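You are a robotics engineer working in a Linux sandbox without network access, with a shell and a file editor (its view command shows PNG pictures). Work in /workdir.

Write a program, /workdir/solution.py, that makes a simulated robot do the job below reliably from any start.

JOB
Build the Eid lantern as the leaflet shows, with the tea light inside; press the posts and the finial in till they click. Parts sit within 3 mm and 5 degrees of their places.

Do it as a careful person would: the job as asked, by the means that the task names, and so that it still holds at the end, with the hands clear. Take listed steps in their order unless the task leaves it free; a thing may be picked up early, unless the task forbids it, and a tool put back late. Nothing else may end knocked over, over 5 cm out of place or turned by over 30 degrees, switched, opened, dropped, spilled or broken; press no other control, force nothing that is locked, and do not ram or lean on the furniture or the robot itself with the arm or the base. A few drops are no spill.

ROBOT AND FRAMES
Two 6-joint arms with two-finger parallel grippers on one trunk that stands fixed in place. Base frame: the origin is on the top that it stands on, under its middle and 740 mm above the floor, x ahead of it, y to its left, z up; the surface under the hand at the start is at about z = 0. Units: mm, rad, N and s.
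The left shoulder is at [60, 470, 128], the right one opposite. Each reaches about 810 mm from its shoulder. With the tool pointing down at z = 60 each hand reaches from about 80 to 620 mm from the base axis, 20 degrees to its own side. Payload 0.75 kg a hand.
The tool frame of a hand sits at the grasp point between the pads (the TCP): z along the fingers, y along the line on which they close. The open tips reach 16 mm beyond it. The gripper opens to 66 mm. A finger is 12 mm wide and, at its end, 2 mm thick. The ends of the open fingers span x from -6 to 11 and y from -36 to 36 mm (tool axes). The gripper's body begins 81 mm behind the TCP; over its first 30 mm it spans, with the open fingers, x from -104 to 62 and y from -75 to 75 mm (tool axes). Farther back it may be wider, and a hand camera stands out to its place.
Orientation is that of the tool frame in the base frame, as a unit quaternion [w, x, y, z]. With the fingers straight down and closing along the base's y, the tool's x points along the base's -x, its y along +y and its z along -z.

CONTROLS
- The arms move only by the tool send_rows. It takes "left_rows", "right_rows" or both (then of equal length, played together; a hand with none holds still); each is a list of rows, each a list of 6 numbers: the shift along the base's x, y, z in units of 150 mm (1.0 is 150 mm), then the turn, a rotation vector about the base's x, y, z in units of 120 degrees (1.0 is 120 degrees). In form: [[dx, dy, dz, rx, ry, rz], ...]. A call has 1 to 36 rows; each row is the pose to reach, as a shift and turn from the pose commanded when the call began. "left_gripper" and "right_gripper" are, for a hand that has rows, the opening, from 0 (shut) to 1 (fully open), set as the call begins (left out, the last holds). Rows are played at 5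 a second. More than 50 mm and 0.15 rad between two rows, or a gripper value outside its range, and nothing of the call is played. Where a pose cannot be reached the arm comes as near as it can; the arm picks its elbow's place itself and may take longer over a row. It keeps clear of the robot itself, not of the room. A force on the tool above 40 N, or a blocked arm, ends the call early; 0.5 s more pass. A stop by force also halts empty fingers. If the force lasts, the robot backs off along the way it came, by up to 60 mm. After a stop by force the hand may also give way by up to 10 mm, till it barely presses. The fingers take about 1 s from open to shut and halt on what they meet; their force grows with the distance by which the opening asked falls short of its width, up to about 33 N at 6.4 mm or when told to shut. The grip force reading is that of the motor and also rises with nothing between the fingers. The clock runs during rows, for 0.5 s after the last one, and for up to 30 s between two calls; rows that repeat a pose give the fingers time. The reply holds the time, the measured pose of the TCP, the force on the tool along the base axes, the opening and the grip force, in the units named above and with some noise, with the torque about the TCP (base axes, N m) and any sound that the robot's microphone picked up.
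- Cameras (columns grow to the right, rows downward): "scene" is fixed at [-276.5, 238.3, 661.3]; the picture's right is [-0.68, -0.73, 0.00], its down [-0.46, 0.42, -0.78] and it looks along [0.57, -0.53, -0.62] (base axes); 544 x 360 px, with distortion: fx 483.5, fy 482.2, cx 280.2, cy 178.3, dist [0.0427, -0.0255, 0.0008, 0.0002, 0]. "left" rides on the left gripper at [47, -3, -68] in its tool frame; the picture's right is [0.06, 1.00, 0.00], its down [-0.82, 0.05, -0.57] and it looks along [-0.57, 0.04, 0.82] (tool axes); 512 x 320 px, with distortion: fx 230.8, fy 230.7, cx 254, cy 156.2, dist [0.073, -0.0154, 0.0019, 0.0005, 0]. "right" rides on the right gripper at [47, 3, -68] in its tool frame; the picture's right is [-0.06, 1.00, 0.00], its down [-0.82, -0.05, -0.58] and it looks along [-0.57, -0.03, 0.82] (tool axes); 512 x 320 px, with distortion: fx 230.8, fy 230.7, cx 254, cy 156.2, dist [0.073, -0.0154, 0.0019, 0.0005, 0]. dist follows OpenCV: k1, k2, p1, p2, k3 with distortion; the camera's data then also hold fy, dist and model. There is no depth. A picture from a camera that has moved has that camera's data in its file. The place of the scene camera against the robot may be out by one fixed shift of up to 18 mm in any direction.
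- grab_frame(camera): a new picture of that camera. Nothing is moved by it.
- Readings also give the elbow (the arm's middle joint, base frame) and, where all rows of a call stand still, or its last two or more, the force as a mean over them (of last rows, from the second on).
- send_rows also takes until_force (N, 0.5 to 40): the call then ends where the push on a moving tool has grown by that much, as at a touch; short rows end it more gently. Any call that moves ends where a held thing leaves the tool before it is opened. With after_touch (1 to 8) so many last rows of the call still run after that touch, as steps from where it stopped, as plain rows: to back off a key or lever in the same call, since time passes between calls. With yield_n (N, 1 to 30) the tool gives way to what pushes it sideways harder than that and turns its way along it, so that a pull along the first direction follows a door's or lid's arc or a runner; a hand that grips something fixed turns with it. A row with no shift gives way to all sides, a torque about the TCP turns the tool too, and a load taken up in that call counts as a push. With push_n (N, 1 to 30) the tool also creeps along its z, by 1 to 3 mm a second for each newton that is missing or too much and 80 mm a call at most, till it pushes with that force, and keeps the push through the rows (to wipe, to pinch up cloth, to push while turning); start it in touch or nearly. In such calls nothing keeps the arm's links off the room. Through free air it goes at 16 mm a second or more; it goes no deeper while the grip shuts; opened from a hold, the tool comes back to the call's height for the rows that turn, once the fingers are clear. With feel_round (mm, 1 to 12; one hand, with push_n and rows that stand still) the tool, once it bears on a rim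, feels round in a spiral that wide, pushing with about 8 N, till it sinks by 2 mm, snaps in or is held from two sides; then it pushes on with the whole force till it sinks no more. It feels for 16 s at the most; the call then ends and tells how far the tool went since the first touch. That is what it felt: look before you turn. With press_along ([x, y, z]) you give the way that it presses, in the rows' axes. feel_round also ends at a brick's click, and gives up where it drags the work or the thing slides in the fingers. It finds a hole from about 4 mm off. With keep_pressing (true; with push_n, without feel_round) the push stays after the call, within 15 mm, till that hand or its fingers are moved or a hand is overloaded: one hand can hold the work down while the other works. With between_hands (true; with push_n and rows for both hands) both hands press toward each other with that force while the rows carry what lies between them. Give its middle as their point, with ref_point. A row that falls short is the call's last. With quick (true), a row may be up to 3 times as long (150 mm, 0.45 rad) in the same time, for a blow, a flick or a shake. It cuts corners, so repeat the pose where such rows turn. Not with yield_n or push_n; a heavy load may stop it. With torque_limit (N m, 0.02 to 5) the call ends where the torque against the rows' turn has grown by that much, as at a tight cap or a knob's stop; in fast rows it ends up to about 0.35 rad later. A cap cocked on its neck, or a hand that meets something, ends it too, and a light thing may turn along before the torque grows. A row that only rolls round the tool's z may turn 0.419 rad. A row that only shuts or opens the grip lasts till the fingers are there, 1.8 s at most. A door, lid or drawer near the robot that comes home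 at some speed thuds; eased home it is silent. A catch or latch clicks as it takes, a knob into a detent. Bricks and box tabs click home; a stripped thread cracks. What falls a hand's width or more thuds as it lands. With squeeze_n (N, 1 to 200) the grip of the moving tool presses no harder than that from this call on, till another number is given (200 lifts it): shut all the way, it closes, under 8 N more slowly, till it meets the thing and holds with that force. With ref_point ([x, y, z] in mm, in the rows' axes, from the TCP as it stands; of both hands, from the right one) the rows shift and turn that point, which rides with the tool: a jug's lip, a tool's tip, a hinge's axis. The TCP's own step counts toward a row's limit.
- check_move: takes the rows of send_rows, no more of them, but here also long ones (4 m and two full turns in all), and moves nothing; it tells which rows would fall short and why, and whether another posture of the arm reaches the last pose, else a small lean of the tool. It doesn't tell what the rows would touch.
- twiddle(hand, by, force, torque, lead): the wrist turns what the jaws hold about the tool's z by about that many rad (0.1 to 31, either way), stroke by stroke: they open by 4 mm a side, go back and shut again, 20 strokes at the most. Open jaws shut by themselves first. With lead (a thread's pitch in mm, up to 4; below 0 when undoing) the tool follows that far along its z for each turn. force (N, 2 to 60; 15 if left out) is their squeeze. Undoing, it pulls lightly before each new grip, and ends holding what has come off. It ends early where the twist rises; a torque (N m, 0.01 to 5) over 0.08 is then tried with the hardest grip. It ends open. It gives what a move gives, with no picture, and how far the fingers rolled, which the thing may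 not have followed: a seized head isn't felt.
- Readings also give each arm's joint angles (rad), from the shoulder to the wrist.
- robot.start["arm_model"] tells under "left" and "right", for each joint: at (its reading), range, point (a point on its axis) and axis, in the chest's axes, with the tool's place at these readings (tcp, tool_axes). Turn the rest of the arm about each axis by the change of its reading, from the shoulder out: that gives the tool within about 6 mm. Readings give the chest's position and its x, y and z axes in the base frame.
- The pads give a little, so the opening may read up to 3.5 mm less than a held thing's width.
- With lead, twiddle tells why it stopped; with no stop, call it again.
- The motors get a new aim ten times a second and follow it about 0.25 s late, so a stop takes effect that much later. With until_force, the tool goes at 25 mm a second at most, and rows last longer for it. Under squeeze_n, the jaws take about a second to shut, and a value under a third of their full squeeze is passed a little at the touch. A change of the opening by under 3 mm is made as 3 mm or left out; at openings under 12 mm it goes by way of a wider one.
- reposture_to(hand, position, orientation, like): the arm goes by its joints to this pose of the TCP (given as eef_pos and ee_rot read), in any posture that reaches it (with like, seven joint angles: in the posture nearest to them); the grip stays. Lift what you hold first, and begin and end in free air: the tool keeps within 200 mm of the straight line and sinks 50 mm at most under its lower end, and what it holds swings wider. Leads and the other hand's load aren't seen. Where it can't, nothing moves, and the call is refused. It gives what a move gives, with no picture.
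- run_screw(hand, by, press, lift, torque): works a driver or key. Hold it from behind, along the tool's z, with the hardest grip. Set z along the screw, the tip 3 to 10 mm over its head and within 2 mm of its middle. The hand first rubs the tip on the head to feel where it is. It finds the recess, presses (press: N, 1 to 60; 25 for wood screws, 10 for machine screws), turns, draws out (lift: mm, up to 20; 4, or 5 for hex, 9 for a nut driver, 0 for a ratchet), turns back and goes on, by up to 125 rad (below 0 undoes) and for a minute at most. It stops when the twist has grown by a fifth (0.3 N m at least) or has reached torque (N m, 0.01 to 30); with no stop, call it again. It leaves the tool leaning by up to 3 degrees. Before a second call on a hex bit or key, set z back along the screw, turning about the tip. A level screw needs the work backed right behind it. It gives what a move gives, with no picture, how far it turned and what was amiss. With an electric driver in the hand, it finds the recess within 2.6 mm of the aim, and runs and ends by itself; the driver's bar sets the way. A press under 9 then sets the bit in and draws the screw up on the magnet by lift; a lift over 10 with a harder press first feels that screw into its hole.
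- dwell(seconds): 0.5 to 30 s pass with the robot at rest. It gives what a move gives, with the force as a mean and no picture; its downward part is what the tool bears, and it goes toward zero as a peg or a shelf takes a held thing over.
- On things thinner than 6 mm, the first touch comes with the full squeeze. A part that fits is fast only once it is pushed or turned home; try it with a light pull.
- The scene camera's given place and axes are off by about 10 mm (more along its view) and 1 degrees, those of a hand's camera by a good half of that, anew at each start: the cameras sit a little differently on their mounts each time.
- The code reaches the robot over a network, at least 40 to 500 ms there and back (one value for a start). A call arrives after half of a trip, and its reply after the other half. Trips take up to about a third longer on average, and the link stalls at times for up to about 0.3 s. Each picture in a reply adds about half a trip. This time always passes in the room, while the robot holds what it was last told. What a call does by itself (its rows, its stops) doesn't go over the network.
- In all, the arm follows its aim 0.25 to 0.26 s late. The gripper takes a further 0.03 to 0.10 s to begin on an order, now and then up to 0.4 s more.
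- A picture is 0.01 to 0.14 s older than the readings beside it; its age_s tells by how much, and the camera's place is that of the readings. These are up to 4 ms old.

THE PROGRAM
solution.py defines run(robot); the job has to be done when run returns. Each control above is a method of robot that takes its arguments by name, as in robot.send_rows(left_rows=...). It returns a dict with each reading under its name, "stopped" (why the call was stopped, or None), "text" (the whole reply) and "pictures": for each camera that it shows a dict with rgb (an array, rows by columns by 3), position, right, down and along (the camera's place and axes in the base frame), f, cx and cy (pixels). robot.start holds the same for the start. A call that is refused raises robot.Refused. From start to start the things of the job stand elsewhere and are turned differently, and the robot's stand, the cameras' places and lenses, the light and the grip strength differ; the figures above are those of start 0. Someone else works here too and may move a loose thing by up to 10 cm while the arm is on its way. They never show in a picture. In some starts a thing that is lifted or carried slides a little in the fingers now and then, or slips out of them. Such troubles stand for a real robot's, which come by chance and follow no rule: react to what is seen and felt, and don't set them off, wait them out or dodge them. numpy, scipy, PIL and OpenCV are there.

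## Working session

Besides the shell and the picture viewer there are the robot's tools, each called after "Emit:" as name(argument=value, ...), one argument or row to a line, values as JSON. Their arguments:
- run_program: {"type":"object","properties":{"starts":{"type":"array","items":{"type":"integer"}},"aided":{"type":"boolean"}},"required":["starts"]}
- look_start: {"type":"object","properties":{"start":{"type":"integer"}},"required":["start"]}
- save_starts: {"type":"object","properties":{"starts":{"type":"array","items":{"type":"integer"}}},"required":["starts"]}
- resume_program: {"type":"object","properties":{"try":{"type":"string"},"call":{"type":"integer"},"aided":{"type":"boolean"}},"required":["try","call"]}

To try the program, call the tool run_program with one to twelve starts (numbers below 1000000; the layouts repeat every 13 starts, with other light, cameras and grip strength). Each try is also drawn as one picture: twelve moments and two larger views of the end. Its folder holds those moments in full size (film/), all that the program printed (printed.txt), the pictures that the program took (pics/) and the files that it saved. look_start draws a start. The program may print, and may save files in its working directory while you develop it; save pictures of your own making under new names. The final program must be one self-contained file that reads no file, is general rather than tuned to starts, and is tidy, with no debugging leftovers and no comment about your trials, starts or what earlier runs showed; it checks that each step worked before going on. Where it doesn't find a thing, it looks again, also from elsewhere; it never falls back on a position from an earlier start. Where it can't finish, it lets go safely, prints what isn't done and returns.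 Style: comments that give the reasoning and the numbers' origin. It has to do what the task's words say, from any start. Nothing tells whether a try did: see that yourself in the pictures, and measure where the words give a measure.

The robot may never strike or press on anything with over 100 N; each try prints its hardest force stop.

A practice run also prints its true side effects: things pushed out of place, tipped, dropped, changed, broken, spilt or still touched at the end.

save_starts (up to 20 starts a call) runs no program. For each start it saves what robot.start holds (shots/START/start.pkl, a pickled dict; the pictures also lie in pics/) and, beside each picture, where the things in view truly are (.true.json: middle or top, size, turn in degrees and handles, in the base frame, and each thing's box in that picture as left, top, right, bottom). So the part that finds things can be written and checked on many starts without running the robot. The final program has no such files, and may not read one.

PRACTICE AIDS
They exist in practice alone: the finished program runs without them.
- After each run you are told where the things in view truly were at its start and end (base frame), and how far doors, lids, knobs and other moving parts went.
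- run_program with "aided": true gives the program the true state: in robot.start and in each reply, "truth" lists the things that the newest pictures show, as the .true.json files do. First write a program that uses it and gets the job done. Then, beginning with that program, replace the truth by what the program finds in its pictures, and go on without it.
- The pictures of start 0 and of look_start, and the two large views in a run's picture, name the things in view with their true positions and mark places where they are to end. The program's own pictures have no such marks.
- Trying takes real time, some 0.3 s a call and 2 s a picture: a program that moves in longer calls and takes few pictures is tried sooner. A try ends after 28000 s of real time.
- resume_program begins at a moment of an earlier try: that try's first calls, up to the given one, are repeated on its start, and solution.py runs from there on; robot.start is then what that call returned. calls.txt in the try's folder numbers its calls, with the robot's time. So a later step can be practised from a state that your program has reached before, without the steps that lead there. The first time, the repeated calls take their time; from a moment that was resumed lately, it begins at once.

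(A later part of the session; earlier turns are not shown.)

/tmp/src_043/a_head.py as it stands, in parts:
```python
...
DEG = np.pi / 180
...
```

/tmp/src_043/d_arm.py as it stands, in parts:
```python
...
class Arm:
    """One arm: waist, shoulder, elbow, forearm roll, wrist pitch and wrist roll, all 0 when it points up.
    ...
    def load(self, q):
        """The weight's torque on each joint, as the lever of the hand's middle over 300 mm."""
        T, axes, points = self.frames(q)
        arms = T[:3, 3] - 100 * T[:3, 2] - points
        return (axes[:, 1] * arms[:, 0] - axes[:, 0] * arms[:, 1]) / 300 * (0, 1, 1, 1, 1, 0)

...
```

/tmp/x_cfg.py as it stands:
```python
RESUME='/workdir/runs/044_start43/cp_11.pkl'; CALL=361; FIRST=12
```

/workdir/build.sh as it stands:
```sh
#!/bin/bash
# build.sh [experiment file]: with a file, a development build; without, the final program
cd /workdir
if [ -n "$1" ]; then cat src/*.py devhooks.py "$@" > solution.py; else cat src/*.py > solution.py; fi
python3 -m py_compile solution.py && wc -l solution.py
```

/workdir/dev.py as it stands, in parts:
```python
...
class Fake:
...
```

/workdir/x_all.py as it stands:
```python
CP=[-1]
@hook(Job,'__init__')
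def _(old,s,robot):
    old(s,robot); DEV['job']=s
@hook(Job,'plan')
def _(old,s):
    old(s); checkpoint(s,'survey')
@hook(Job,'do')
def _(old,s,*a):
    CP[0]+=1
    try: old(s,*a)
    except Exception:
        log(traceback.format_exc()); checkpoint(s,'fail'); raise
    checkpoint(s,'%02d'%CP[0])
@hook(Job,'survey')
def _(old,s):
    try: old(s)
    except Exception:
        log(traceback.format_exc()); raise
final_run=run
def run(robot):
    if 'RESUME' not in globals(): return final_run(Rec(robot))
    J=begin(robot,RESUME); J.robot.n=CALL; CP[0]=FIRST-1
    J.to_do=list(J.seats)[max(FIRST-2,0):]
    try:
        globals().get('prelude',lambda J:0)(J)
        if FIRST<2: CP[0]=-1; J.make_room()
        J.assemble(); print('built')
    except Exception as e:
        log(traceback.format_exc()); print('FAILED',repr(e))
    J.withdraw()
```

View /tmp/a.png

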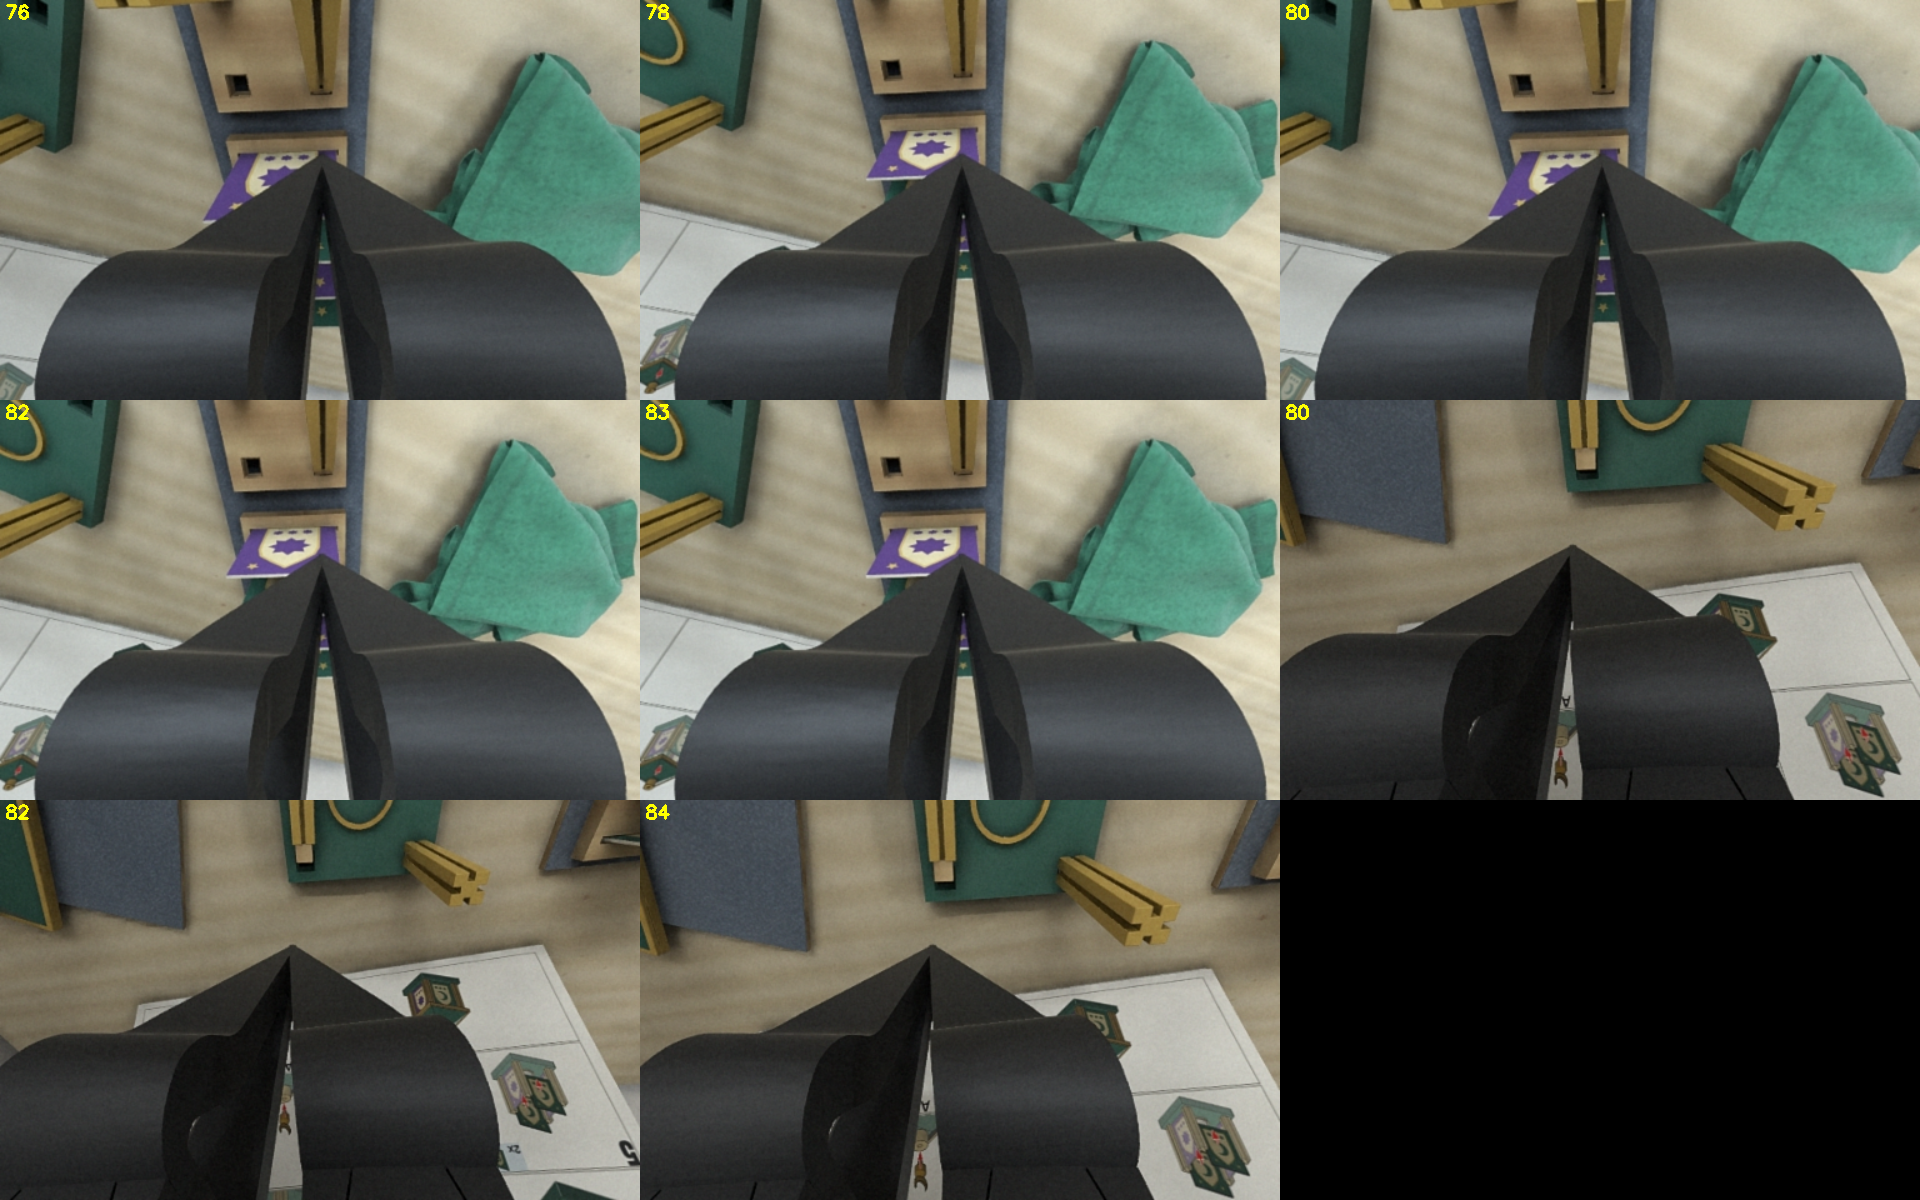

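View /tmp/b.png

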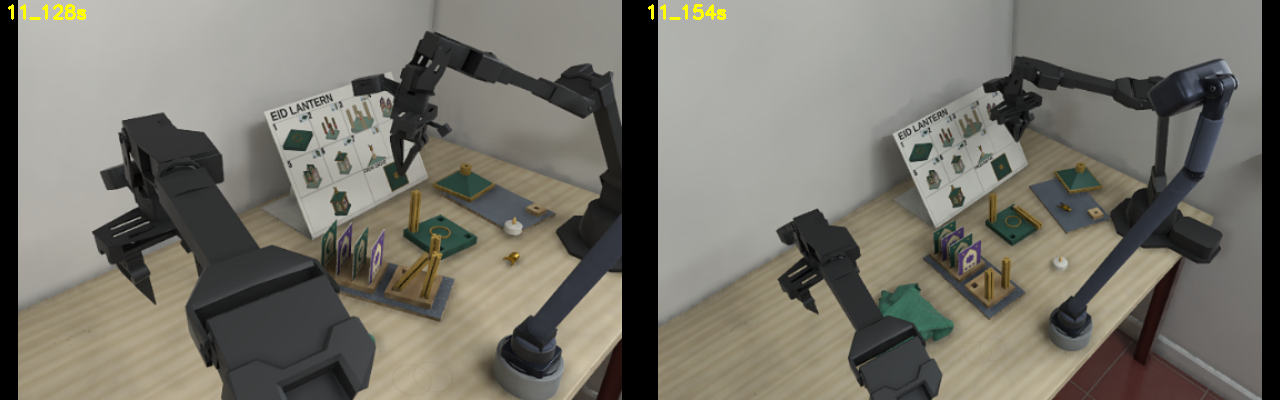

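```bash
cd /workdir && for f in runs/*/log.txt; do grep -H '!! LOST' $f | awk '{print $1,$2,$3,$6,$7,$8,$9,$10,$11,$12}' | sed 's/runs\///; s/\/log.txt://' | cut -c1-110; done; echo; for r in runs/0[3-5]*; do [ -f $r/printed.txt ] && grep -q 'checkpoint survey' $r/log.txt && echo ${r:5:3}; done | uniq -c | tr '\n' ' '
```

```text
030_start13332 496.6 !! held [-121.77 -33.53 36.98] [ 91.12 8.63
030_start17 26 66.8 finial held [-278.66 -42.4 43.76] [92.05 2.2
030_start17347 617.2 !! held [-268.76 -34.12 123.6 ] [ 92.91
030_start17376 679.5 !! held [-133.86 -63.92 146.57] [ 19.08 9.24
030_start18333 568.5 !! held [-198.57 175.93 27.94] [ 87.83 -30.21
032_start13435 645.5 !! held [-140.76 -24.53 40.44] [90.16 -1.61 -9.71]
033_start22335 531.0 !! held [-35.05 -63.07 214.93] [21.46 -8.82 1.21]
033_start25 23 50.6 finial held [ 7.29 109.39 35.56] [
033_start30 27 55.0 finial held [-382.48 -0.19 7.2 ] [
036_start22335 524.4 !! held [ -83.05 -243.68 84.82] [ 73.02
041_start33 41 67.4 finial held [ -79.35 -126.23 35.51] [92.12
041_start33369 528.6 !! held [ -78.3 -112.72 67.13] [ 90.03
041_start39102 152.9 !! held [-274.82 47.24 136.5 ] [-0.28 -0.54
042_start39102 153.4 !! held [-274.27 47.66 136.31] [ 0.34 -0.46
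042_start39368 492.4 !! held [ 75.34 -285.25 27.51] [ 2.63
044_start43 20 37.6 finial held [ -71.07 -283.78 21.3 ]
044_start44248 366.9 !! panel held [-27.71 180.63 86.96] [0.38 0.77
044_start54402 601.4 !! held [-149.4 -81.59 29.53] [91.92 9.83 -0.16]
044_start54419 627.6 !! held [-139.85 -86.12 76.47] [ 96.43 -20.62
044_start54434 653.8 !! held [-141.6 -84.16 214.67] [ 90.31 -35.37
044_start54449 677.2 !! held [-107.66 -30.94 147.75] [83.98 40.66 22.7
049_start57 21 41.5 tea light held [133.73 67.17 19.94] [-0.52
049_start57362 636.0 !! held [-154.22 -126.66 178.92] [89.37 19.54 25.66]
049_start63351 567.7 !! held [-233.16 8.97 21.72] [ 0.26 0.13
050_start67 71 106.8 post held [-92.8 204.67 143.82] [ 1.82
050_start69 20 43.5 finial held [ -73.34 -284.36 21.51] [
050_start71 75 134.2 post held [ 44.23 -41.65 52.42] [-0.24
050_start73 42 73.1 finial held [174.41 -23.29 27.82] [88.33 22.34

      8 030       6 033       6 039      10 041      12 044      12 049      12 050 grep: runs/031_start13/log.txt: No such file or directory
```

```bash
cd /workdir && grep -H '!! LOST' runs/*/log.txt | sed -e 's/runs\///; s/\/log.txt:/ /; s/stopped in row \([0-9]*\).*measured one/row \1/; s/  */ /g' | cut -c1-130; echo; grep -c SLIDE runs/0{44,49,50}*/log.txt | sed 's/.*start//; s/.log.txt//' | tr '\n' ' '; echo; grep -h SLIDE runs/0{44,49,50}*/log.txt | grep -v start56 | sed 's/[][]/ /g' | awk '{n=$4; if($5=="panel"||$5=="light"){z=$8}else z=$7; if(z>3.5) c[n]++; t[n]++} END{for(k in t)print k,c[k],t[k]}'
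```

```text
030_start13 332 496.6 !! LOST finial held [-121.77 -33.53 36.98] [ 91.12 8.63 -16.41] o0.0 row 6 
030_start17 26 66.8 !! LOST finial held [-278.66 -42.4 43.76] [92.05 2.2 2.13] o0.0 row 10 
030_start17 347 617.2 !! LOST finial held [-268.76 -34.12 123.6 ] [ 92.91 -14.94 -28. ] o0.0 row 6 
030_start17 376 679.5 !! LOST finial held [-133.86 -63.92 146.57] [ 19.08 9.24 -33.29] o0.0 row 21 : thud
030_start18 333 568.5 !! LOST finial held [-198.57 175.93 27.94] [ 87.83 -30.21 -28.42] o0.0 row 6 
032_start13 435 645.5 !! LOST finial held [-140.76 -24.53 40.44] [90.16 -1.61 -9.71] o0.0 row 6 
033_start22 335 531.0 !! LOST finial held [-35.05 -63.07 214.93] [21.46 -8.82 1.21] o0.0 row 24 : thud
033_start25 23 50.6 !! LOST finial held [ 7.29 109.39 35.56] [ 86.88 -35.61 -34.2 ] o0.0 row 17 
033_start30 27 55.0 !! LOST finial held [-382.48 -0.19 7.2 ] [ 89.2 -19.81 -19.24] o0.0 row 2 
036_start22 335 524.4 !! LOST finial held [ -83.05 -243.68 84.82] [ 73.02 -34.68 -20.72] o0.0 row 7 
041_start33 41 67.4 !! LOST finial held [ -79.35 -126.23 35.51] [92.12 -3.53 -3.67] o0.0 row 9 
041_start33 369 528.6 !! LOST finial held [ -78.3 -112.72 67.13] [ 90.03 -11.14 -18.16] o0.0 row 3 
041_start39 102 152.9 !! LOST post held [-274.82 47.24 136.5 ] [-0.28 -0.54 16.64] o0.0 row 6 
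042_start39 102 153.4 !! LOST post held [-274.27 47.66 136.31] [ 0.34 -0.46 16.79] o0.0 row 6 
042_start39 368 492.4 !! LOST roof held [ 75.34 -285.25 27.51] [ 2.63 -3.65 -31.48] o0.0 row 6 
044_start43 20 37.6 !! LOST finial held [ -71.07 -283.78 21.3 ] [ 83.97 -42.16 -33. ] o0.0 row 4 
044_start44 248 366.9 !! LOST green panel held [-27.71 180.63 86.96] [0.38 0.77 4.3 ] o0.0 row 3 
044_start54 402 601.4 !! LOST finial held [-149.4 -81.59 29.53] [91.92 9.83 -0.16] o0.0 row 6 
044_start54 419 627.6 !! LOST finial held [-139.85 -86.12 76.47] [ 96.43 -20.62 -24.45] o0.0 row 11 
044_start54 434 653.8 !! LOST finial held [-141.6 -84.16 214.67] [ 90.31 -35.37 -30.66] o0.0 row 8 : thud
044_start54 449 677.2 !! LOST finial held [-107.66 -30.94 147.75] [83.98 40.66 22.7 ] o0.0 row 6 
049_start57 21 41.5 !! LOST tea light held [133.73 67.17 19.94] [-0.52 0.19 1.76] o8.4 row 6 
049_start57 362 636.0 !! LOST finial held [-154.22 -126.66 178.92] [89.37 19.54 25.66] o0.0 row 8 : thud
049_start63 351 567.7 !! LOST roof held [-233.16 8.97 21.72] [ 0.26 0.13 -6.77] o0.0 row 6 
050_start67 71 106.8 !! LOST post held [-92.8 204.67 143.82] [ 1.82 2.25 32.01] o0.0 row 6 
050_start69 20 43.5 !! LOST finial held [ -73.34 -284.36 21.51] [ 83.51 -40.19 -32.17] o0.0 row 4 
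050_start71 75 134.2 !! LOST post held [ 44.23 -41.65 52.42] [-0.24 -0.09 0.3 ] o0.0 row 26 
050_start73 42 73.1 !! LOST finial held [174.41 -23.29 27.82] [88.33 22.34 11.67] o0.0 row 6 

43:2 44:0 45:2 46:1 47:1 48:1 49:1 50:4 51:7 52:0 53:0 54:3 55:2 56:4 57:0 58:1 59:0 60:2 61:4 62:1 63:3 64:1 65:3 66:0 56:1 57:3 67:0 68:5 69:1 70:1 71:0 72:0 73:1 74:3 75:3 76:2 
finial 1 16
purple 3 7
roof  2
tea  22
post  9
green  7
```

```bash
cd /workdir && cat x_pdrop2.py res.sh; python3 - <<'E'
import json,glob
f=sorted(glob.glob('shots/0/pics/*.true.json'))[0]
d=json.load(open(f)); d=d if isinstance(d,list) else d[list(d)[0]]
print([t for t in d if 'post' in t['name']][:1])
E
python3 - <<'E'
import sys; sys.path.insert(0,'/workdir')
from dev import *
a=Arm(Fake(0),'right'); print(a.limits/DEG,a.upper,a.fore,a.hand,a.shoulder)
E
```

```text
OFFS=[(6,3,15),(-4,7,10),(0,0,20),(0,-7,20)]
@hook(Handling,'pick')
def _(old,s,part,*a,**k):
    old(s,part,*a,**k)
    if part in s.posts and OFFS[s.posts.index(part)]:
        i=s.posts.index(part); off,OFFS[i]=OFFS[i],None
        s.arm.straight(shift(*off)@s.arm.tool()); s.arm.grip(36); log('   !! DROP',off); raise Lost('the part has left the fingers')
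@hook(Handling,'recover')
def _(old,s,part,*a):
    try: old(s,part,*a)
    finally: log('   !! recovered',None if part.pose is None else (apply(s.world.where(part),(0,0,44)),yaw_of(s.world.where(part))/DEG,part.pose[:3,3]),'true',[(t['centre'],t['yaw'],t['tilt']) for t in s.robot.truth if 'post' in t['name']])
def prelude(J): J.to_do=list(J.posts)
#!/bin/bash
# res.sh RUN_startS CP [experiment]: build for resuming after checkpoint CP; prints the call
c=$(grep "== checkpoint $2" runs/$1/log.txt | awk '{print $5}')
f=$(( 10#${2/survey/-1} + 1 )) 2>/dev/null || f=0
echo "RESUME='/workdir/runs/$1/cp_$2.pkl'; CALL=$c; FIRST=$f" > /tmp/x_cfg.py
./build.sh /tmp/x_cfg.py $3 x_all.py; echo "try $1 call $c"
[[-170.42  170.42]
 [ -99.42   65.42]
 [  28.65  173.42]
 [-170.42  170.42]
 [-100.42  121.42]
 [-170.42  170.42]] 305.90516504302445 299.9802160143232 199.73404817406572 [  60.  -469.9  128.1]Traceback (most recent call last):
  File "<stdin>", line 4, in <module>
TypeError: 'float' object is not iterable
```

```bash
cd /workdir; ls; wc -l src/*.py; cat build.sh; cat src/a_head.py src/b_vision.py
```

```text
__pycache__
build.sh
dev.py
devhooks.py
ed.py
ev.sh
geofit.py
kin.py
layouts.py
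m_base.py
m_common.py
m_finger.py
m_joint.py
m_joint2.py
m_joint3.py
m_joint4.py
m_kin.py
m_lag.py
m_rack.py
m_roof.py
mc.py
mc2.py
pics
pix.py
plot.py
relook.py
res.sh
runs
sheet.py
shots
slides.py
solution.py
src
start0
t1.py
t10.py
t11.py
t12.py
t13.py
t14.py
t15.py
t16.py
t17.py
t2.py
t3.py
t4.py
t5.py
t6.py
t7.py
t8.py
t9.py
t_click.py
t_err.py
t_fin.py
t_fin2.py
t_find.py
t_fs.py
t_lean.py
t_mount.py
t_mount2.py
t_mount3.py
t_p.py
t_p2.py
t_sh.py
t_sl.py
t_stand.py
t_up.py
t_wall.py
t_wall2.py
t_wall3.py
t_wall4.py
tmp
x_all.py
x_drop.py
x_fg.py
x_fin.py
x_joint.py
x_pan.py
x_pdrop.py
x_pdrop2.py
x_pop.py
x_posts.py
x_press.py
x_res.py
x_roof.py
x_roof2.py
x_survey.py
x_t.py
x_tea.py
    88 src/a_head.py
   368 src/b_vision.py
   154 src/c_shapes.py
   312 src/d_arm.py
   156 src/e_world.py
   297 src/f_eyes.py
   600 src/g_job.py
  1975 total
#!/bin/bash
# build.sh [experiment file]: with a file, a development build; without, the final program
cd /workdir
if [ -n "$1" ]; then cat src/*.py devhooks.py "$@" > solution.py; else cat src/*.py > solution.py; fi
python3 -m py_compile solution.py && wc -l solution.py
"""Builds the Eid lantern with the right arm, in the leaflet's order: four posts into the base, the tea light,
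the purple panels, the green ones, the roof, and the finial with its crescent parallel to the green panels.

The arm's readings are out by millimetres and degrees, and the parts have about a millimetre of play. So the
hand's camera leads: edge models of the parts are fitted to its pictures, and one filter learns from them
where the things are, how the held part sits in the fingers, and what the arm's errors are. The base stays
where it stands, and the left arm only gets out of the way.
"""
import contextlib
import itertools

import cv2
import numpy as np
from scipy.spatial import ConvexHull
from scipy.spatial.transform import Rotation


# ---------------------------------------------------------------- rigid motions (4 x 4, mm and rad)

X, Y, Z = np.eye(3)
DEG = np.pi / 180
QUARTERS = np.arange(4) * 90 * DEG
HALVES = QUARTERS[::2]
ALL_ROUND = np.arange(24) * 15 * DEG


def pose(R=None, p=(0, 0, 0)):
    T = np.eye(4)
    if R is not None:
        T[:3, :3] = R
    T[:3, 3] = p
    return T


def shift(x=0.0, y=0.0, z=0.0):
    return pose(p=(x, y, z))


def turn(rotvec):
    return pose(cv2.Rodrigues(np.array(rotvec, float))[0])


def flat(x, y, yaw, z=0.0):
    """An upright pose."""
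    return shift(x, y, z) @ turn(Z * yaw)


def nudge(v):
    """The pose for six numbers: a shift and a rotation vector."""
    return pose(turn(v[3:6])[:3, :3], v[:3])


def six(T):
    return np.r_[T[:3, 3], Rotation.from_matrix(T[:3, :3]).as_rotvec()]


def inv(T):
    return pose(T[:3, :3].T, -T[:3, :3].T @ T[:3, 3])


def apply(T, points):
    return np.asarray(points, float) @ T[:3, :3].T + T[:3, 3]


def unit(v):
    return v / np.maximum(np.linalg.norm(v, axis=-1, keepdims=True), 1e-12)


def wrap(angle, period=2 * np.pi):
    return (angle + period / 2) % period - period / 2


def yaw_of(T):
    return np.arctan2(T[1, 0] - T[0, 1], T[0, 0] + T[1, 1])


def tilt_of(T):
    return np.arccos(np.clip(T[2, 2], -1, 1))


def gap(A, B):
    """The shift and the rotation vector, in the outer frame's axes, that take pose A to pose B."""
    return np.r_[B[:3, 3] - A[:3, 3], Rotation.from_matrix(B[:3, :3] @ A[:3, :3].T).as_rotvec()]


def moved(T, v):
    """The reverse of gap()."""
    return pose(turn(v[3:])[:3, :3] @ T[:3, :3], T[:3, 3] + v[:3])


# ---------------------------------------------------------------- pictures and colours

# Colours as (log R/G, log B/G) in a picture balanced on the table top, with how far they stray
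# between light and shade. Hue survives shading far better than brightness does.
TABLE_HUE = np.array([0.10, -0.215])
COLOURS = {
    "table": (TABLE_HUE, (0.06, 0.06)),
    "gold": ((0.25, -0.85), (0.13, 0.27)),
    "green": ((-0.52, -0.20), (0.20, 0.16)),
    "purple": ((0.42, 0.70), (0.20, 0.28)),
    "felt": ((-0.07, 0.13), (0.07, 0.11)),
    "wood": ((0.25, -0.33), (0.10, 0.15)),
    "white": ((0.01, -0.04), (0.045, 0.075)),
    "card": ((0.06, -0.13), (0.10, 0.14)),
    "black": ((0.01, -0.02), (0.15, 0.2)),
    "any": ((0.0, 0.0), (1e3, 1e3)),
}
COLOUR_NAMES = list(COLOURS)
ANY, BLACK, CARD = (COLOUR_NAMES.index(n) for n in ("any", "black", "card"))
HUE_MEAN = np.array([COLOURS[n][0] for n in COLOUR_NAMES])
HUE_SPREAD = np.array([COLOURS[n][1] for n in COLOUR_NAMES])


def hue(rgb):
    """Log colour ratios; the offset of 4 grey levels keeps the grain of dark pixels from ruling."""
    logs = np.log(rgb + 4.0)
    return np.stack([logs[..., 0] - logs[..., 1], logs[..., 2] - logs[..., 1]], -1)


def likeness(rgb, colour):
    """0 to 1: how well pixels fit a colour (an index, or an array of them that broadcasts)."""
    like = np.exp(-0.5 * (((hue(rgb) - HUE_MEAN[colour]) / HUE_SPREAD[colour]) ** 2).sum(-1))
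    dark, light = np.clip((95 - rgb.max(-1)) / 35, 0, 1), np.clip((rgb.max(-1) - 40) / 30, 0, 1)
    return like * np.where(colour == BLACK, dark, np.where(colour == CARD, light, 1))


def table_gains(pictures):
    """Channel gains that give the table top, the commonest bright warm hue, its standard colour."""
    pixels = np.vstack([cv2.blur(rgb, (5, 5))[:110:3, ::3].reshape(-1, 3) for rgb in pictures]).astype(float)
    hues = hue(pixels)
    near = (pixels[:, 1] > 80) & (np.abs(hues - TABLE_HUE) < (0.17, 0.15)).all(1)
    if near.sum() < 200:
        return np.ones(3)
    centre = np.median(hues[near], 0)
    for _ in range(6):
        inner = near & (np.abs(hues - centre) < 0.06).all(1)
        if inner.sum() > 50:
            centre = hues[inner].mean(0)
    red, blue = np.exp(TABLE_HUE - centre)
    return np.array([red, 1, blue]) * np.clip(150 / np.median(pixels[near, 1]), 0.7, 1.4)


class Picture:
    """One picture with its lens. `read` is the camera's pose as the robot gives it."""

    def __init__(self, data, gains=1.0):
        self.rgb = (data["rgb"] * gains).astype(np.float32)
        self.size = np.array(self.rgb.shape[1::-1])
        self.focal = np.array([data["f"], data.get("fy", data["f"])])
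        self.centre = np.array([data["cx"], data["cy"]])
        self.dist = np.array(data.get("dist", np.zeros(5)), float)
        axes = np.array([data["right"], data["down"], data["along"]]).T
        self.read = pose(Rotation.from_matrix(axes).as_matrix(), data["position"])
        self._maps = {}

    def project(self, points):
        """Camera-frame points to pixels. Far outside the view the lens polynomial is held still."""
        xy = points[..., :2] / np.maximum(points[..., 2:], 1.0)
        x, y = xy[..., 0], xy[..., 1]
        r2 = np.minimum(x * x + y * y, 2.5)
        k1, k2, p1, p2, k3 = self.dist
        radial = 1 + r2 * (k1 + r2 * (k2 + r2 * k3))
        xs, ys = np.clip(x, -2, 2), np.clip(y, -2, 2)
        bent = np.stack([x * radial + 2 * p1 * xs * ys + p2 * (r2 + 2 * xs * xs),
                         y * radial + p1 * (r2 + 2 * ys * ys) + 2 * p2 * xs * ys], -1)
        return bent * self.focal + self.centre

    def rays(self, pixels):
        """Pixels to camera-frame directions with z = 1."""
        K = np.array([[self.focal[0], 0, self.centre[0]], [0, self.focal[1], self.centre[1]], [0, 0, 1]])
        xy = cv2.undistortPoints(np.array(pixels, float).reshape(-1, 1, 2), K, self.dist)[:, 0]
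        return np.c_[xy, np.ones(len(xy))]

    def inside(self, pixels, margin=0):
        return ((pixels >= margin) & (pixels <= self.size - 1 - margin)).all(-1)

    def sample(self, pixels, image=None):
        image = self.rgb if image is None else image
        grid = pixels.reshape(pixels.shape[0], -1, 2).astype(np.float32)
        out = cv2.remap(image, grid, None, cv2.INTER_LINEAR, borderMode=cv2.BORDER_REPLICATE)
        return out.reshape(pixels.shape[:-1] + image.shape[2:])

    def map(self, colour):
        """The likeness of every pixel to a named colour."""
        if colour not in self._maps:
            smooth = cv2.GaussianBlur(self.rgb, (0, 0), 0.8)
            # Grey has the hue of white, but is darker than the table (150) even where white is shaded.
            bright = np.clip((smooth[..., 1] - 80) / 50, 0, 1) if colour == "white" else 1
            self._maps[colour] = (bright * likeness(smooth, COLOUR_NAMES.index(colour))).astype(np.float32)
        return self._maps[colour]


# ---------------------------------------------------------------- shapes: edges to look for, solids that hide

class Shape:
    """A rigid thing. Each edge has two sides, each a face's (normal, way across the face, colour).

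    `rest` is how it lies on a level top, and it looks the same when turned there by `repeats`. By colours
    alone that can be mistaken for any of `mixups`. Its edges are looked at every `step` px, and it counts
    as seen where `least_share` of them are."""

    def __init__(self, least_share=0.5, step=3.0):
        self.least_share, self.step = least_share, step
        self.edges, self.solids, self.corners, self.patches = [], [], np.zeros((0, 3)), []
        self.rest, self.repeats, self.mixups = np.eye(4), 2 * np.pi, []
        self._table = self._cloud = None

    def solid(self, points):
        """A convex block that hides what lies behind it."""
        points = np.array(points, float)
        self.solids.append((np.unique(ConvexHull(points).equations.round(4), axis=0), points))
        self.corners = np.vstack([self.corners, points])
        return self

    def mesh(self, faces, creases=False):
        """Edges from (corners, colour) faces, anticlockwise from outside. An edge between two faces of one
        colour counts only as an outline, unless it is sharp and `creases` says that shading shows it."""
        sides = {}
        for corners, colour in faces:
            corners = np.array(corners, float)
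            normal = unit(np.cross(corners - corners[0], np.roll(corners, -1, 0) - corners[0]).sum(0))
            for a, b in zip(corners, np.roll(corners, -1, 0)):
                key = tuple(sorted([tuple(a.round(3)), tuple(b.round(3))]))
                way = unit(np.cross(normal, b - a))
                sides.setdefault(key, []).append((normal, way * ((corners - a) @ way).max(), colour))
        for (a, b), both in sides.items():
            if len(both) == 2 and a != b:
                shaded = creases and both[0][0] @ both[1][0] < 0.85
                self.edges.append((a, b, both[0], both[1], shaded or both[0][2] != both[1][2]))
        return self

    def stack(self, rings, colours, hides=True, creases=False):
        """A body through rings of corners, from the bottom up. `colours` names the bottom, each band
        and the top; a bottom or top named None is left open, so that its rim is not looked for."""
        rings = [np.array(r, float) for r in rings]
        faces = [(rings[0][::-1], colours[0]), (rings[-1], colours[-1])]
        for low, high, colour in zip(rings, rings[1:], colours[1:]):
            n = len(low)
            faces += [([low[i], low[(i + 1) % n], high[(i + 1) % n], high[i]], colour) for i in range(n)]
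            if hides and abs(high - low)[:, 2].max() > 0:
                self.solid(np.vstack([low, high]))
        return self.mesh([f for f in faces if f[1]], creases)

    def line(self, a, b, normal, way, colour, other="any"):
        """A border on a flat face: `colour` lies on the side that `way` points to."""
        normal, way = np.array(normal, float), 10 * unit(np.array(way, float))
        self.edges.append((a, b, (normal, way, colour), (normal, -way, other), True))
        return self

    def patch(self, colour, points, weight=1.0):
        """Level points that show this colour from above as it rests; with a weight below 0, that do not."""
        self.patches.append((colour, np.array(points, float), weight))
        return self

    def lying(self, repeats, rest=None, mixups=()):
        self.repeats, self.rest, self.mixups = repeats, self.rest if rest is None else rest, list(mixups)
        return self

    def table(self):
        if self._table is None:
            t = {"a": [e[0] for e in self.edges], "b": [e[1] for e in self.edges],
                 "normal": [(e[2][0], e[3][0]) for e in self.edges],
                 "way": [(e[2][1], e[3][1]) for e in self.edges],
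                 "colour": [[COLOUR_NAMES.index(side[2]) for side in e[2:4]] for e in self.edges],
                 "crease": [e[4] for e in self.edges]}
            self._table = {k: np.array(v) for k, v in t.items()}
        return self._table

    def cloud(self):
        """Points some 7 mm apart on all edges and level tops, which stand for the shape as an obstacle."""
        if self._cloud is None:
            points = [border(e[:2], 7) for e in self.edges]
            for planes, corners in self.solids:
                (x0, y0, _), (x1, y1, z) = corners.min(0), corners.max(0)
                top = np.array([(x, y, z) for x in np.arange(x0, x1, 7) for y in np.arange(y0, y1, 7)])
                points.append(top[(top @ planes[:, :3].T + planes[:, 3]).max(1) < 0.1])
            points = np.vstack(points)
            self._cloud = points[np.unique(np.round(points / 4), axis=0, return_index=True)[1]]
        return self._cloud

    def distance(self, points):
        """How near points (own frame) come to the solids; too little near corners, never too much."""
        return min((points @ planes[:, :3].T + planes[:, 3]).max(1).min(initial=99) for planes, _ in self.solids)

    def hides(self, eye, points, margin):
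        """Which points (own frame) lie behind this shape, grown by `margin` mm, as seen from `eye`."""
        hidden = np.zeros(len(points), bool)
        ray = points - eye
        for planes, _ in self.solids:
            height = planes[:, :3] @ eye + planes[:, 3] - margin
            rate = ray @ planes[:, :3].T
            t = -height / np.where(np.abs(rate) < 1e-9, 1e-9, rate)
            enter = np.where(rate < 0, t, 0).max(1)
            hidden |= enter < np.where(rate >= 0, t, 1).min(1).clip(max=1)
        return hidden


def square(half, z, half_y=None, at=(0, 0)):
    half_y = half if half_y is None else half_y
    return [(at[0] + sx * half, at[1] + sy * half_y, z) for sx, sy in ((-1, -1), (1, -1), (1, 1), (-1, 1))]


def circle(radius, z, n=24):
    angles = np.arange(n) * 2 * np.pi / n
    radius *= 1 + (1 - np.cos(np.pi / n)) / 2  # corners outside by as much as the flats are inside
    return np.c_[radius * np.cos(angles), radius * np.sin(angles), np.full(n, float(z))]


def border(corners, step=9.0):
    """Points along the sides of a polygon."""
    corners = np.array(corners, float)
    return np.vstack([np.linspace(a, b, int(np.linalg.norm(b - a) / step) + 1, endpoint=False)
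                      for a, b in zip(corners, np.roll(corners, -1, 0))])


class Marks:
    """Points on the edges of one shape that show in one picture."""

    def __init__(self, picture, shape, T, others):
        t = shape.table()
        eye = inv(T)[:3, 3]
        sight = unit(eye - (t["a"] + t["b"]) / 2)
        facing = np.einsum("ejk,ek->ej", t["normal"], sight)
        shows = facing > 0
        both = shows.all(1)
        edge = np.flatnonzero(shows.any(1) & (~both | t["crease"]))
        ends = picture.project(apply(T, np.stack([t["a"][edge], t["b"][edge]])))
        count = np.clip(np.linalg.norm(ends[1] - ends[0], axis=1) / shape.step + 0.5, 1, 70).astype(int)
        # Only a card's corners tell where it is within its own plane, so each of them counts six times.
        corner = (t["colour"][edge] == CARD).all(1)
        along = [[0.5] * 6 if c else (np.arange(n) + 0.5) / n for n, c in zip(count, corner)]
        edge, along = np.repeat(edge, [len(a) for a in along]), np.concatenate(along or [[]])[:, None]
        side = np.where(both, 0, shows[:, 1])[edge]
        points = t["a"][edge] * (1 - along) + t["b"][edge] * along
        seen = apply(T, points)
        pixel = picture.project(seen)
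        tangent = unit(picture.project(apply(T, points + 0.1 * unit(t["b"] - t["a"])[edge])) - pixel)
        normal = tangent[:, ::-1] * (1, -1)
        widths = [((picture.project(apply(T, points + 0.01 * t["way"][edge, k])) - pixel) * normal).sum(1) * 100
                  for k in (side, 1 - side)]
        normal *= np.where(widths[0] > 0, -1, 1)[:, None]
        keep = (seen[:, 2] > 15) & picture.inside(pixel, 3) & ~shape.hides(eye, points, -0.25)
        # An edge is left out within 3 px of a nearer thing, whose own outline would be taken for it.
        for other, U in others:
            if keep.any():
                to_other = inv(U)
                depth = max(np.linalg.norm(apply(U, other.corners), axis=1).min(), 40)
                nearer = seen[keep] - 4 * unit(seen[keep])
                keep[keep] = ~other.hides(to_other[:3, 3], apply(to_other, nearer), 3 * depth / picture.focal[0])
        inner, outer = t["colour"][edge, side], np.where(both[edge], t["colour"][edge, 1], ANY)
        # A side's colour is taken 2 px from the edge, but in the middle of a card's narrow rim (in half
        # pixels). The face of a card that is seen edge-on has no colour of its own to go by.
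        depth = [np.where(c == CARD, np.abs(w).round().clip(2, 4), 4) for c, w in zip((inner, outer), widths)]
        if (t["colour"] == CARD).any():
            inner, outer = (np.where((c != CARD) & (np.abs(w) < 9), ANY, c) for c, w in zip((inner, outer), widths))
            keep &= (inner != ANY) | (outer != ANY)
        self.picture, self.points, self.pixel = picture, points[keep], pixel[keep]
        self.normal, self.inner, self.outer = normal[keep], inner[keep], outer[keep]
        self.depth = [d[keep, None].astype(int) for d in depth]

    def search(self, reach):
        """Along each mark's normal, rate every half pixel as a step from its inner to its outer colour."""
        self.steps = np.arange(-reach - 2, reach + 2.01, 0.5)
        if not len(self.points):
            self.rating = self.peak = np.zeros((0, len(self.steps) - 8))
            self.steps = self.steps[4:-4]
            return self
        line = self.pixel[:, None] + self.steps[None, :, None] * self.normal[:, None]
        aside = (self.normal[:, ::-1] * (1, -1))[:, None]
        profile = sum(self.picture.sample(line + k * aside) for k in (-1, 0, 1)) / 3
        slope = np.linalg.norm(profile[:, 3:] + profile[:, 2:-1] - profile[:, 1:-2] - profile[:, :-3], axis=2)
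        slope = (slope[:, 1:] + slope[:, :-1]) / 4
        before, here, after = slope[:, 1:-3], slope[:, 2:-2], slope[:, 3:-1]
        rows, at = np.arange(len(profile))[:, None], np.arange(4, profile.shape[1] - 4)
        near, far = profile[rows, at - self.depth[0]], profile[rows, at + self.depth[1]]
        inner, outer = self.inner[:, None], self.outer[:, None]
        # One of the rims that meet in a card's corner may lie in deep shade.
        sides = np.array([likeness(near, inner), likeness(far, outer)])
        fits = np.where((inner == CARD) & (outer == CARD), sides.max(0), np.sqrt(sides.prod(0)))
        ends = np.where(inner == ANY, likeness(near, outer), likeness(far, inner))
        ends = np.where(inner == outer, 1, 1 - np.where(inner == CARD, 0.6, 0.8) * ends)
        self.steps = self.steps[4:-4]
        # 8 grey levels per pixel is well above the grain and below the faintest real edge.
        self.rating = here ** 2 / (here ** 2 + 8.0 ** 2) * fits * ends * self.picture.inside(line[:, 4:-4], 2)
        self.rating *= (here >= before) & (here > after)
        self.peak = self.steps + 0.25 * (after - before) / np.maximum(2 * here - before - after, 1e-6)
        return self

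    def offsets(self, T):
        return ((self.picture.project(apply(T, self.points)) - self.pixel) * self.normal).sum(1)

    def choose(self, T, width):
        """For each mark the best rated step near where pose T puts it: how far off it is, and its weight."""
        if not len(self.points):
            return np.zeros(0), np.zeros(0)
        miss = self.peak - self.offsets(T)[:, None]
        weight = self.rating / (1 + (miss / width) ** 2) ** 2
        best = np.arange(len(miss)), weight.argmax(1)
        return miss[best], weight[best]


class Fit:
    """Moves parameters till the edges of shapes lie on the edges in pictures.

    `scene(x)` lists (picture, shape, pose in the camera's frame, whether to fit it); things in one
    picture hide each other. `cov` says how far the parameters may lie from 0. Each item's edges are
    sought as far off as that allows, `reach` px at the most, and then ever nearer. After the fit,
    `count[i]` is the number of item i's marks, `found[i]` the share of them with a matching edge, and
    `quality[i]` a finer measure, from 0 to 1, of how strong those edges are and how well they are met.
    """

    PIXEL_SIGMA = 0.6  # generous, since the errors of neighbouring marks are not independent

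    def __init__(self, scene, cov, start=None, reach=20.0):
        self.x = np.zeros(len(cov)) if start is None else np.array(start, float)
        self.items, stiff = scene(self.x), np.linalg.inv(cov)
        deltas = np.minimum(np.diag(cov) ** 0.5 * 0.01, 1e-3)
        for last_round in range(9, -1, -1):
            self.marks = {i: Marks(pic, shape, T, [(o[1], o[2]) for j, o in enumerate(self.items)
                                                   if j != i and o[0] is pic and o[1].solids])
                          for i, (pic, shape, T, wanted) in enumerate(self.items) if wanted}
            slopes = self._slopes(scene, deltas)
            doubts = {i: np.sqrt(((s @ cov) * s).sum(1).max(initial=0)) for i, s in slopes.items()}
            reaches = {i: np.ceil(np.clip(3 * doubt, 2, reach)) for i, doubt in doubts.items()}
            for i, m in self.marks.items():
                m.search(reaches[i])
            slopes = np.vstack(list(slopes.values()))
            sigma = np.concatenate([np.full(len(m.points), max(self.PIXEL_SIGMA, 0.15 * reaches[i]))
                                    for i, m in self.marks.items()])
            for narrowing in (0.8, 0.6, 0.45, 0.35):
                chosen = [m.choose(self.items[i][2], max(narrowing * reaches[i], 0.8)) for i, m in self.marks.items()]
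                miss, weight = (np.concatenate(c) for c in zip(*chosen))
                weighted = slopes.T * weight / sigma ** 2
                self.cov = np.linalg.inv(weighted @ slopes + stiff)
                self.x = self.x + self.cov @ (weighted @ miss - stiff @ self.x)
                self.items = scene(self.x)
            if max(reaches.values()) <= 2 or not last_round:
                break
            reach = max(np.floor(0.55 * max(reaches.values())), 2)
        self.surprise = np.sqrt(self.x @ stiff @ self.x)
        self.count = {i: len(m.points) for i, m in self.marks.items()}
        self.found = {i: (m.choose(self.items[i][2], 1.5)[1] > 0.15).sum() / max(self.count[i], 1)
                      for i, m in self.marks.items()}
        self.quality = {i: m.choose(self.items[i][2], 0.7)[1].sum() / max(self.count[i], 1)
                        for i, m in self.marks.items()}

    def _slopes(self, scene, deltas):
        """For each item, how far its marks move across their edges for a unit of each parameter."""
        now = {i: m.offsets(self.items[i][2]) for i, m in self.marks.items()}
        slopes = {i: np.zeros((len(offsets), len(deltas))) for i, offsets in now.items()}
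        for k, delta in enumerate(np.diag(deltas)):
            items = scene(self.x + delta)
            for i, m in self.marks.items():
                if np.abs(items[i][2] - self.items[i][2]).max() > 1e-11:
                    slopes[i][:, k] = (m.offsets(items[i][2]) - now[i]) / deltas[k]
        return slopes
```

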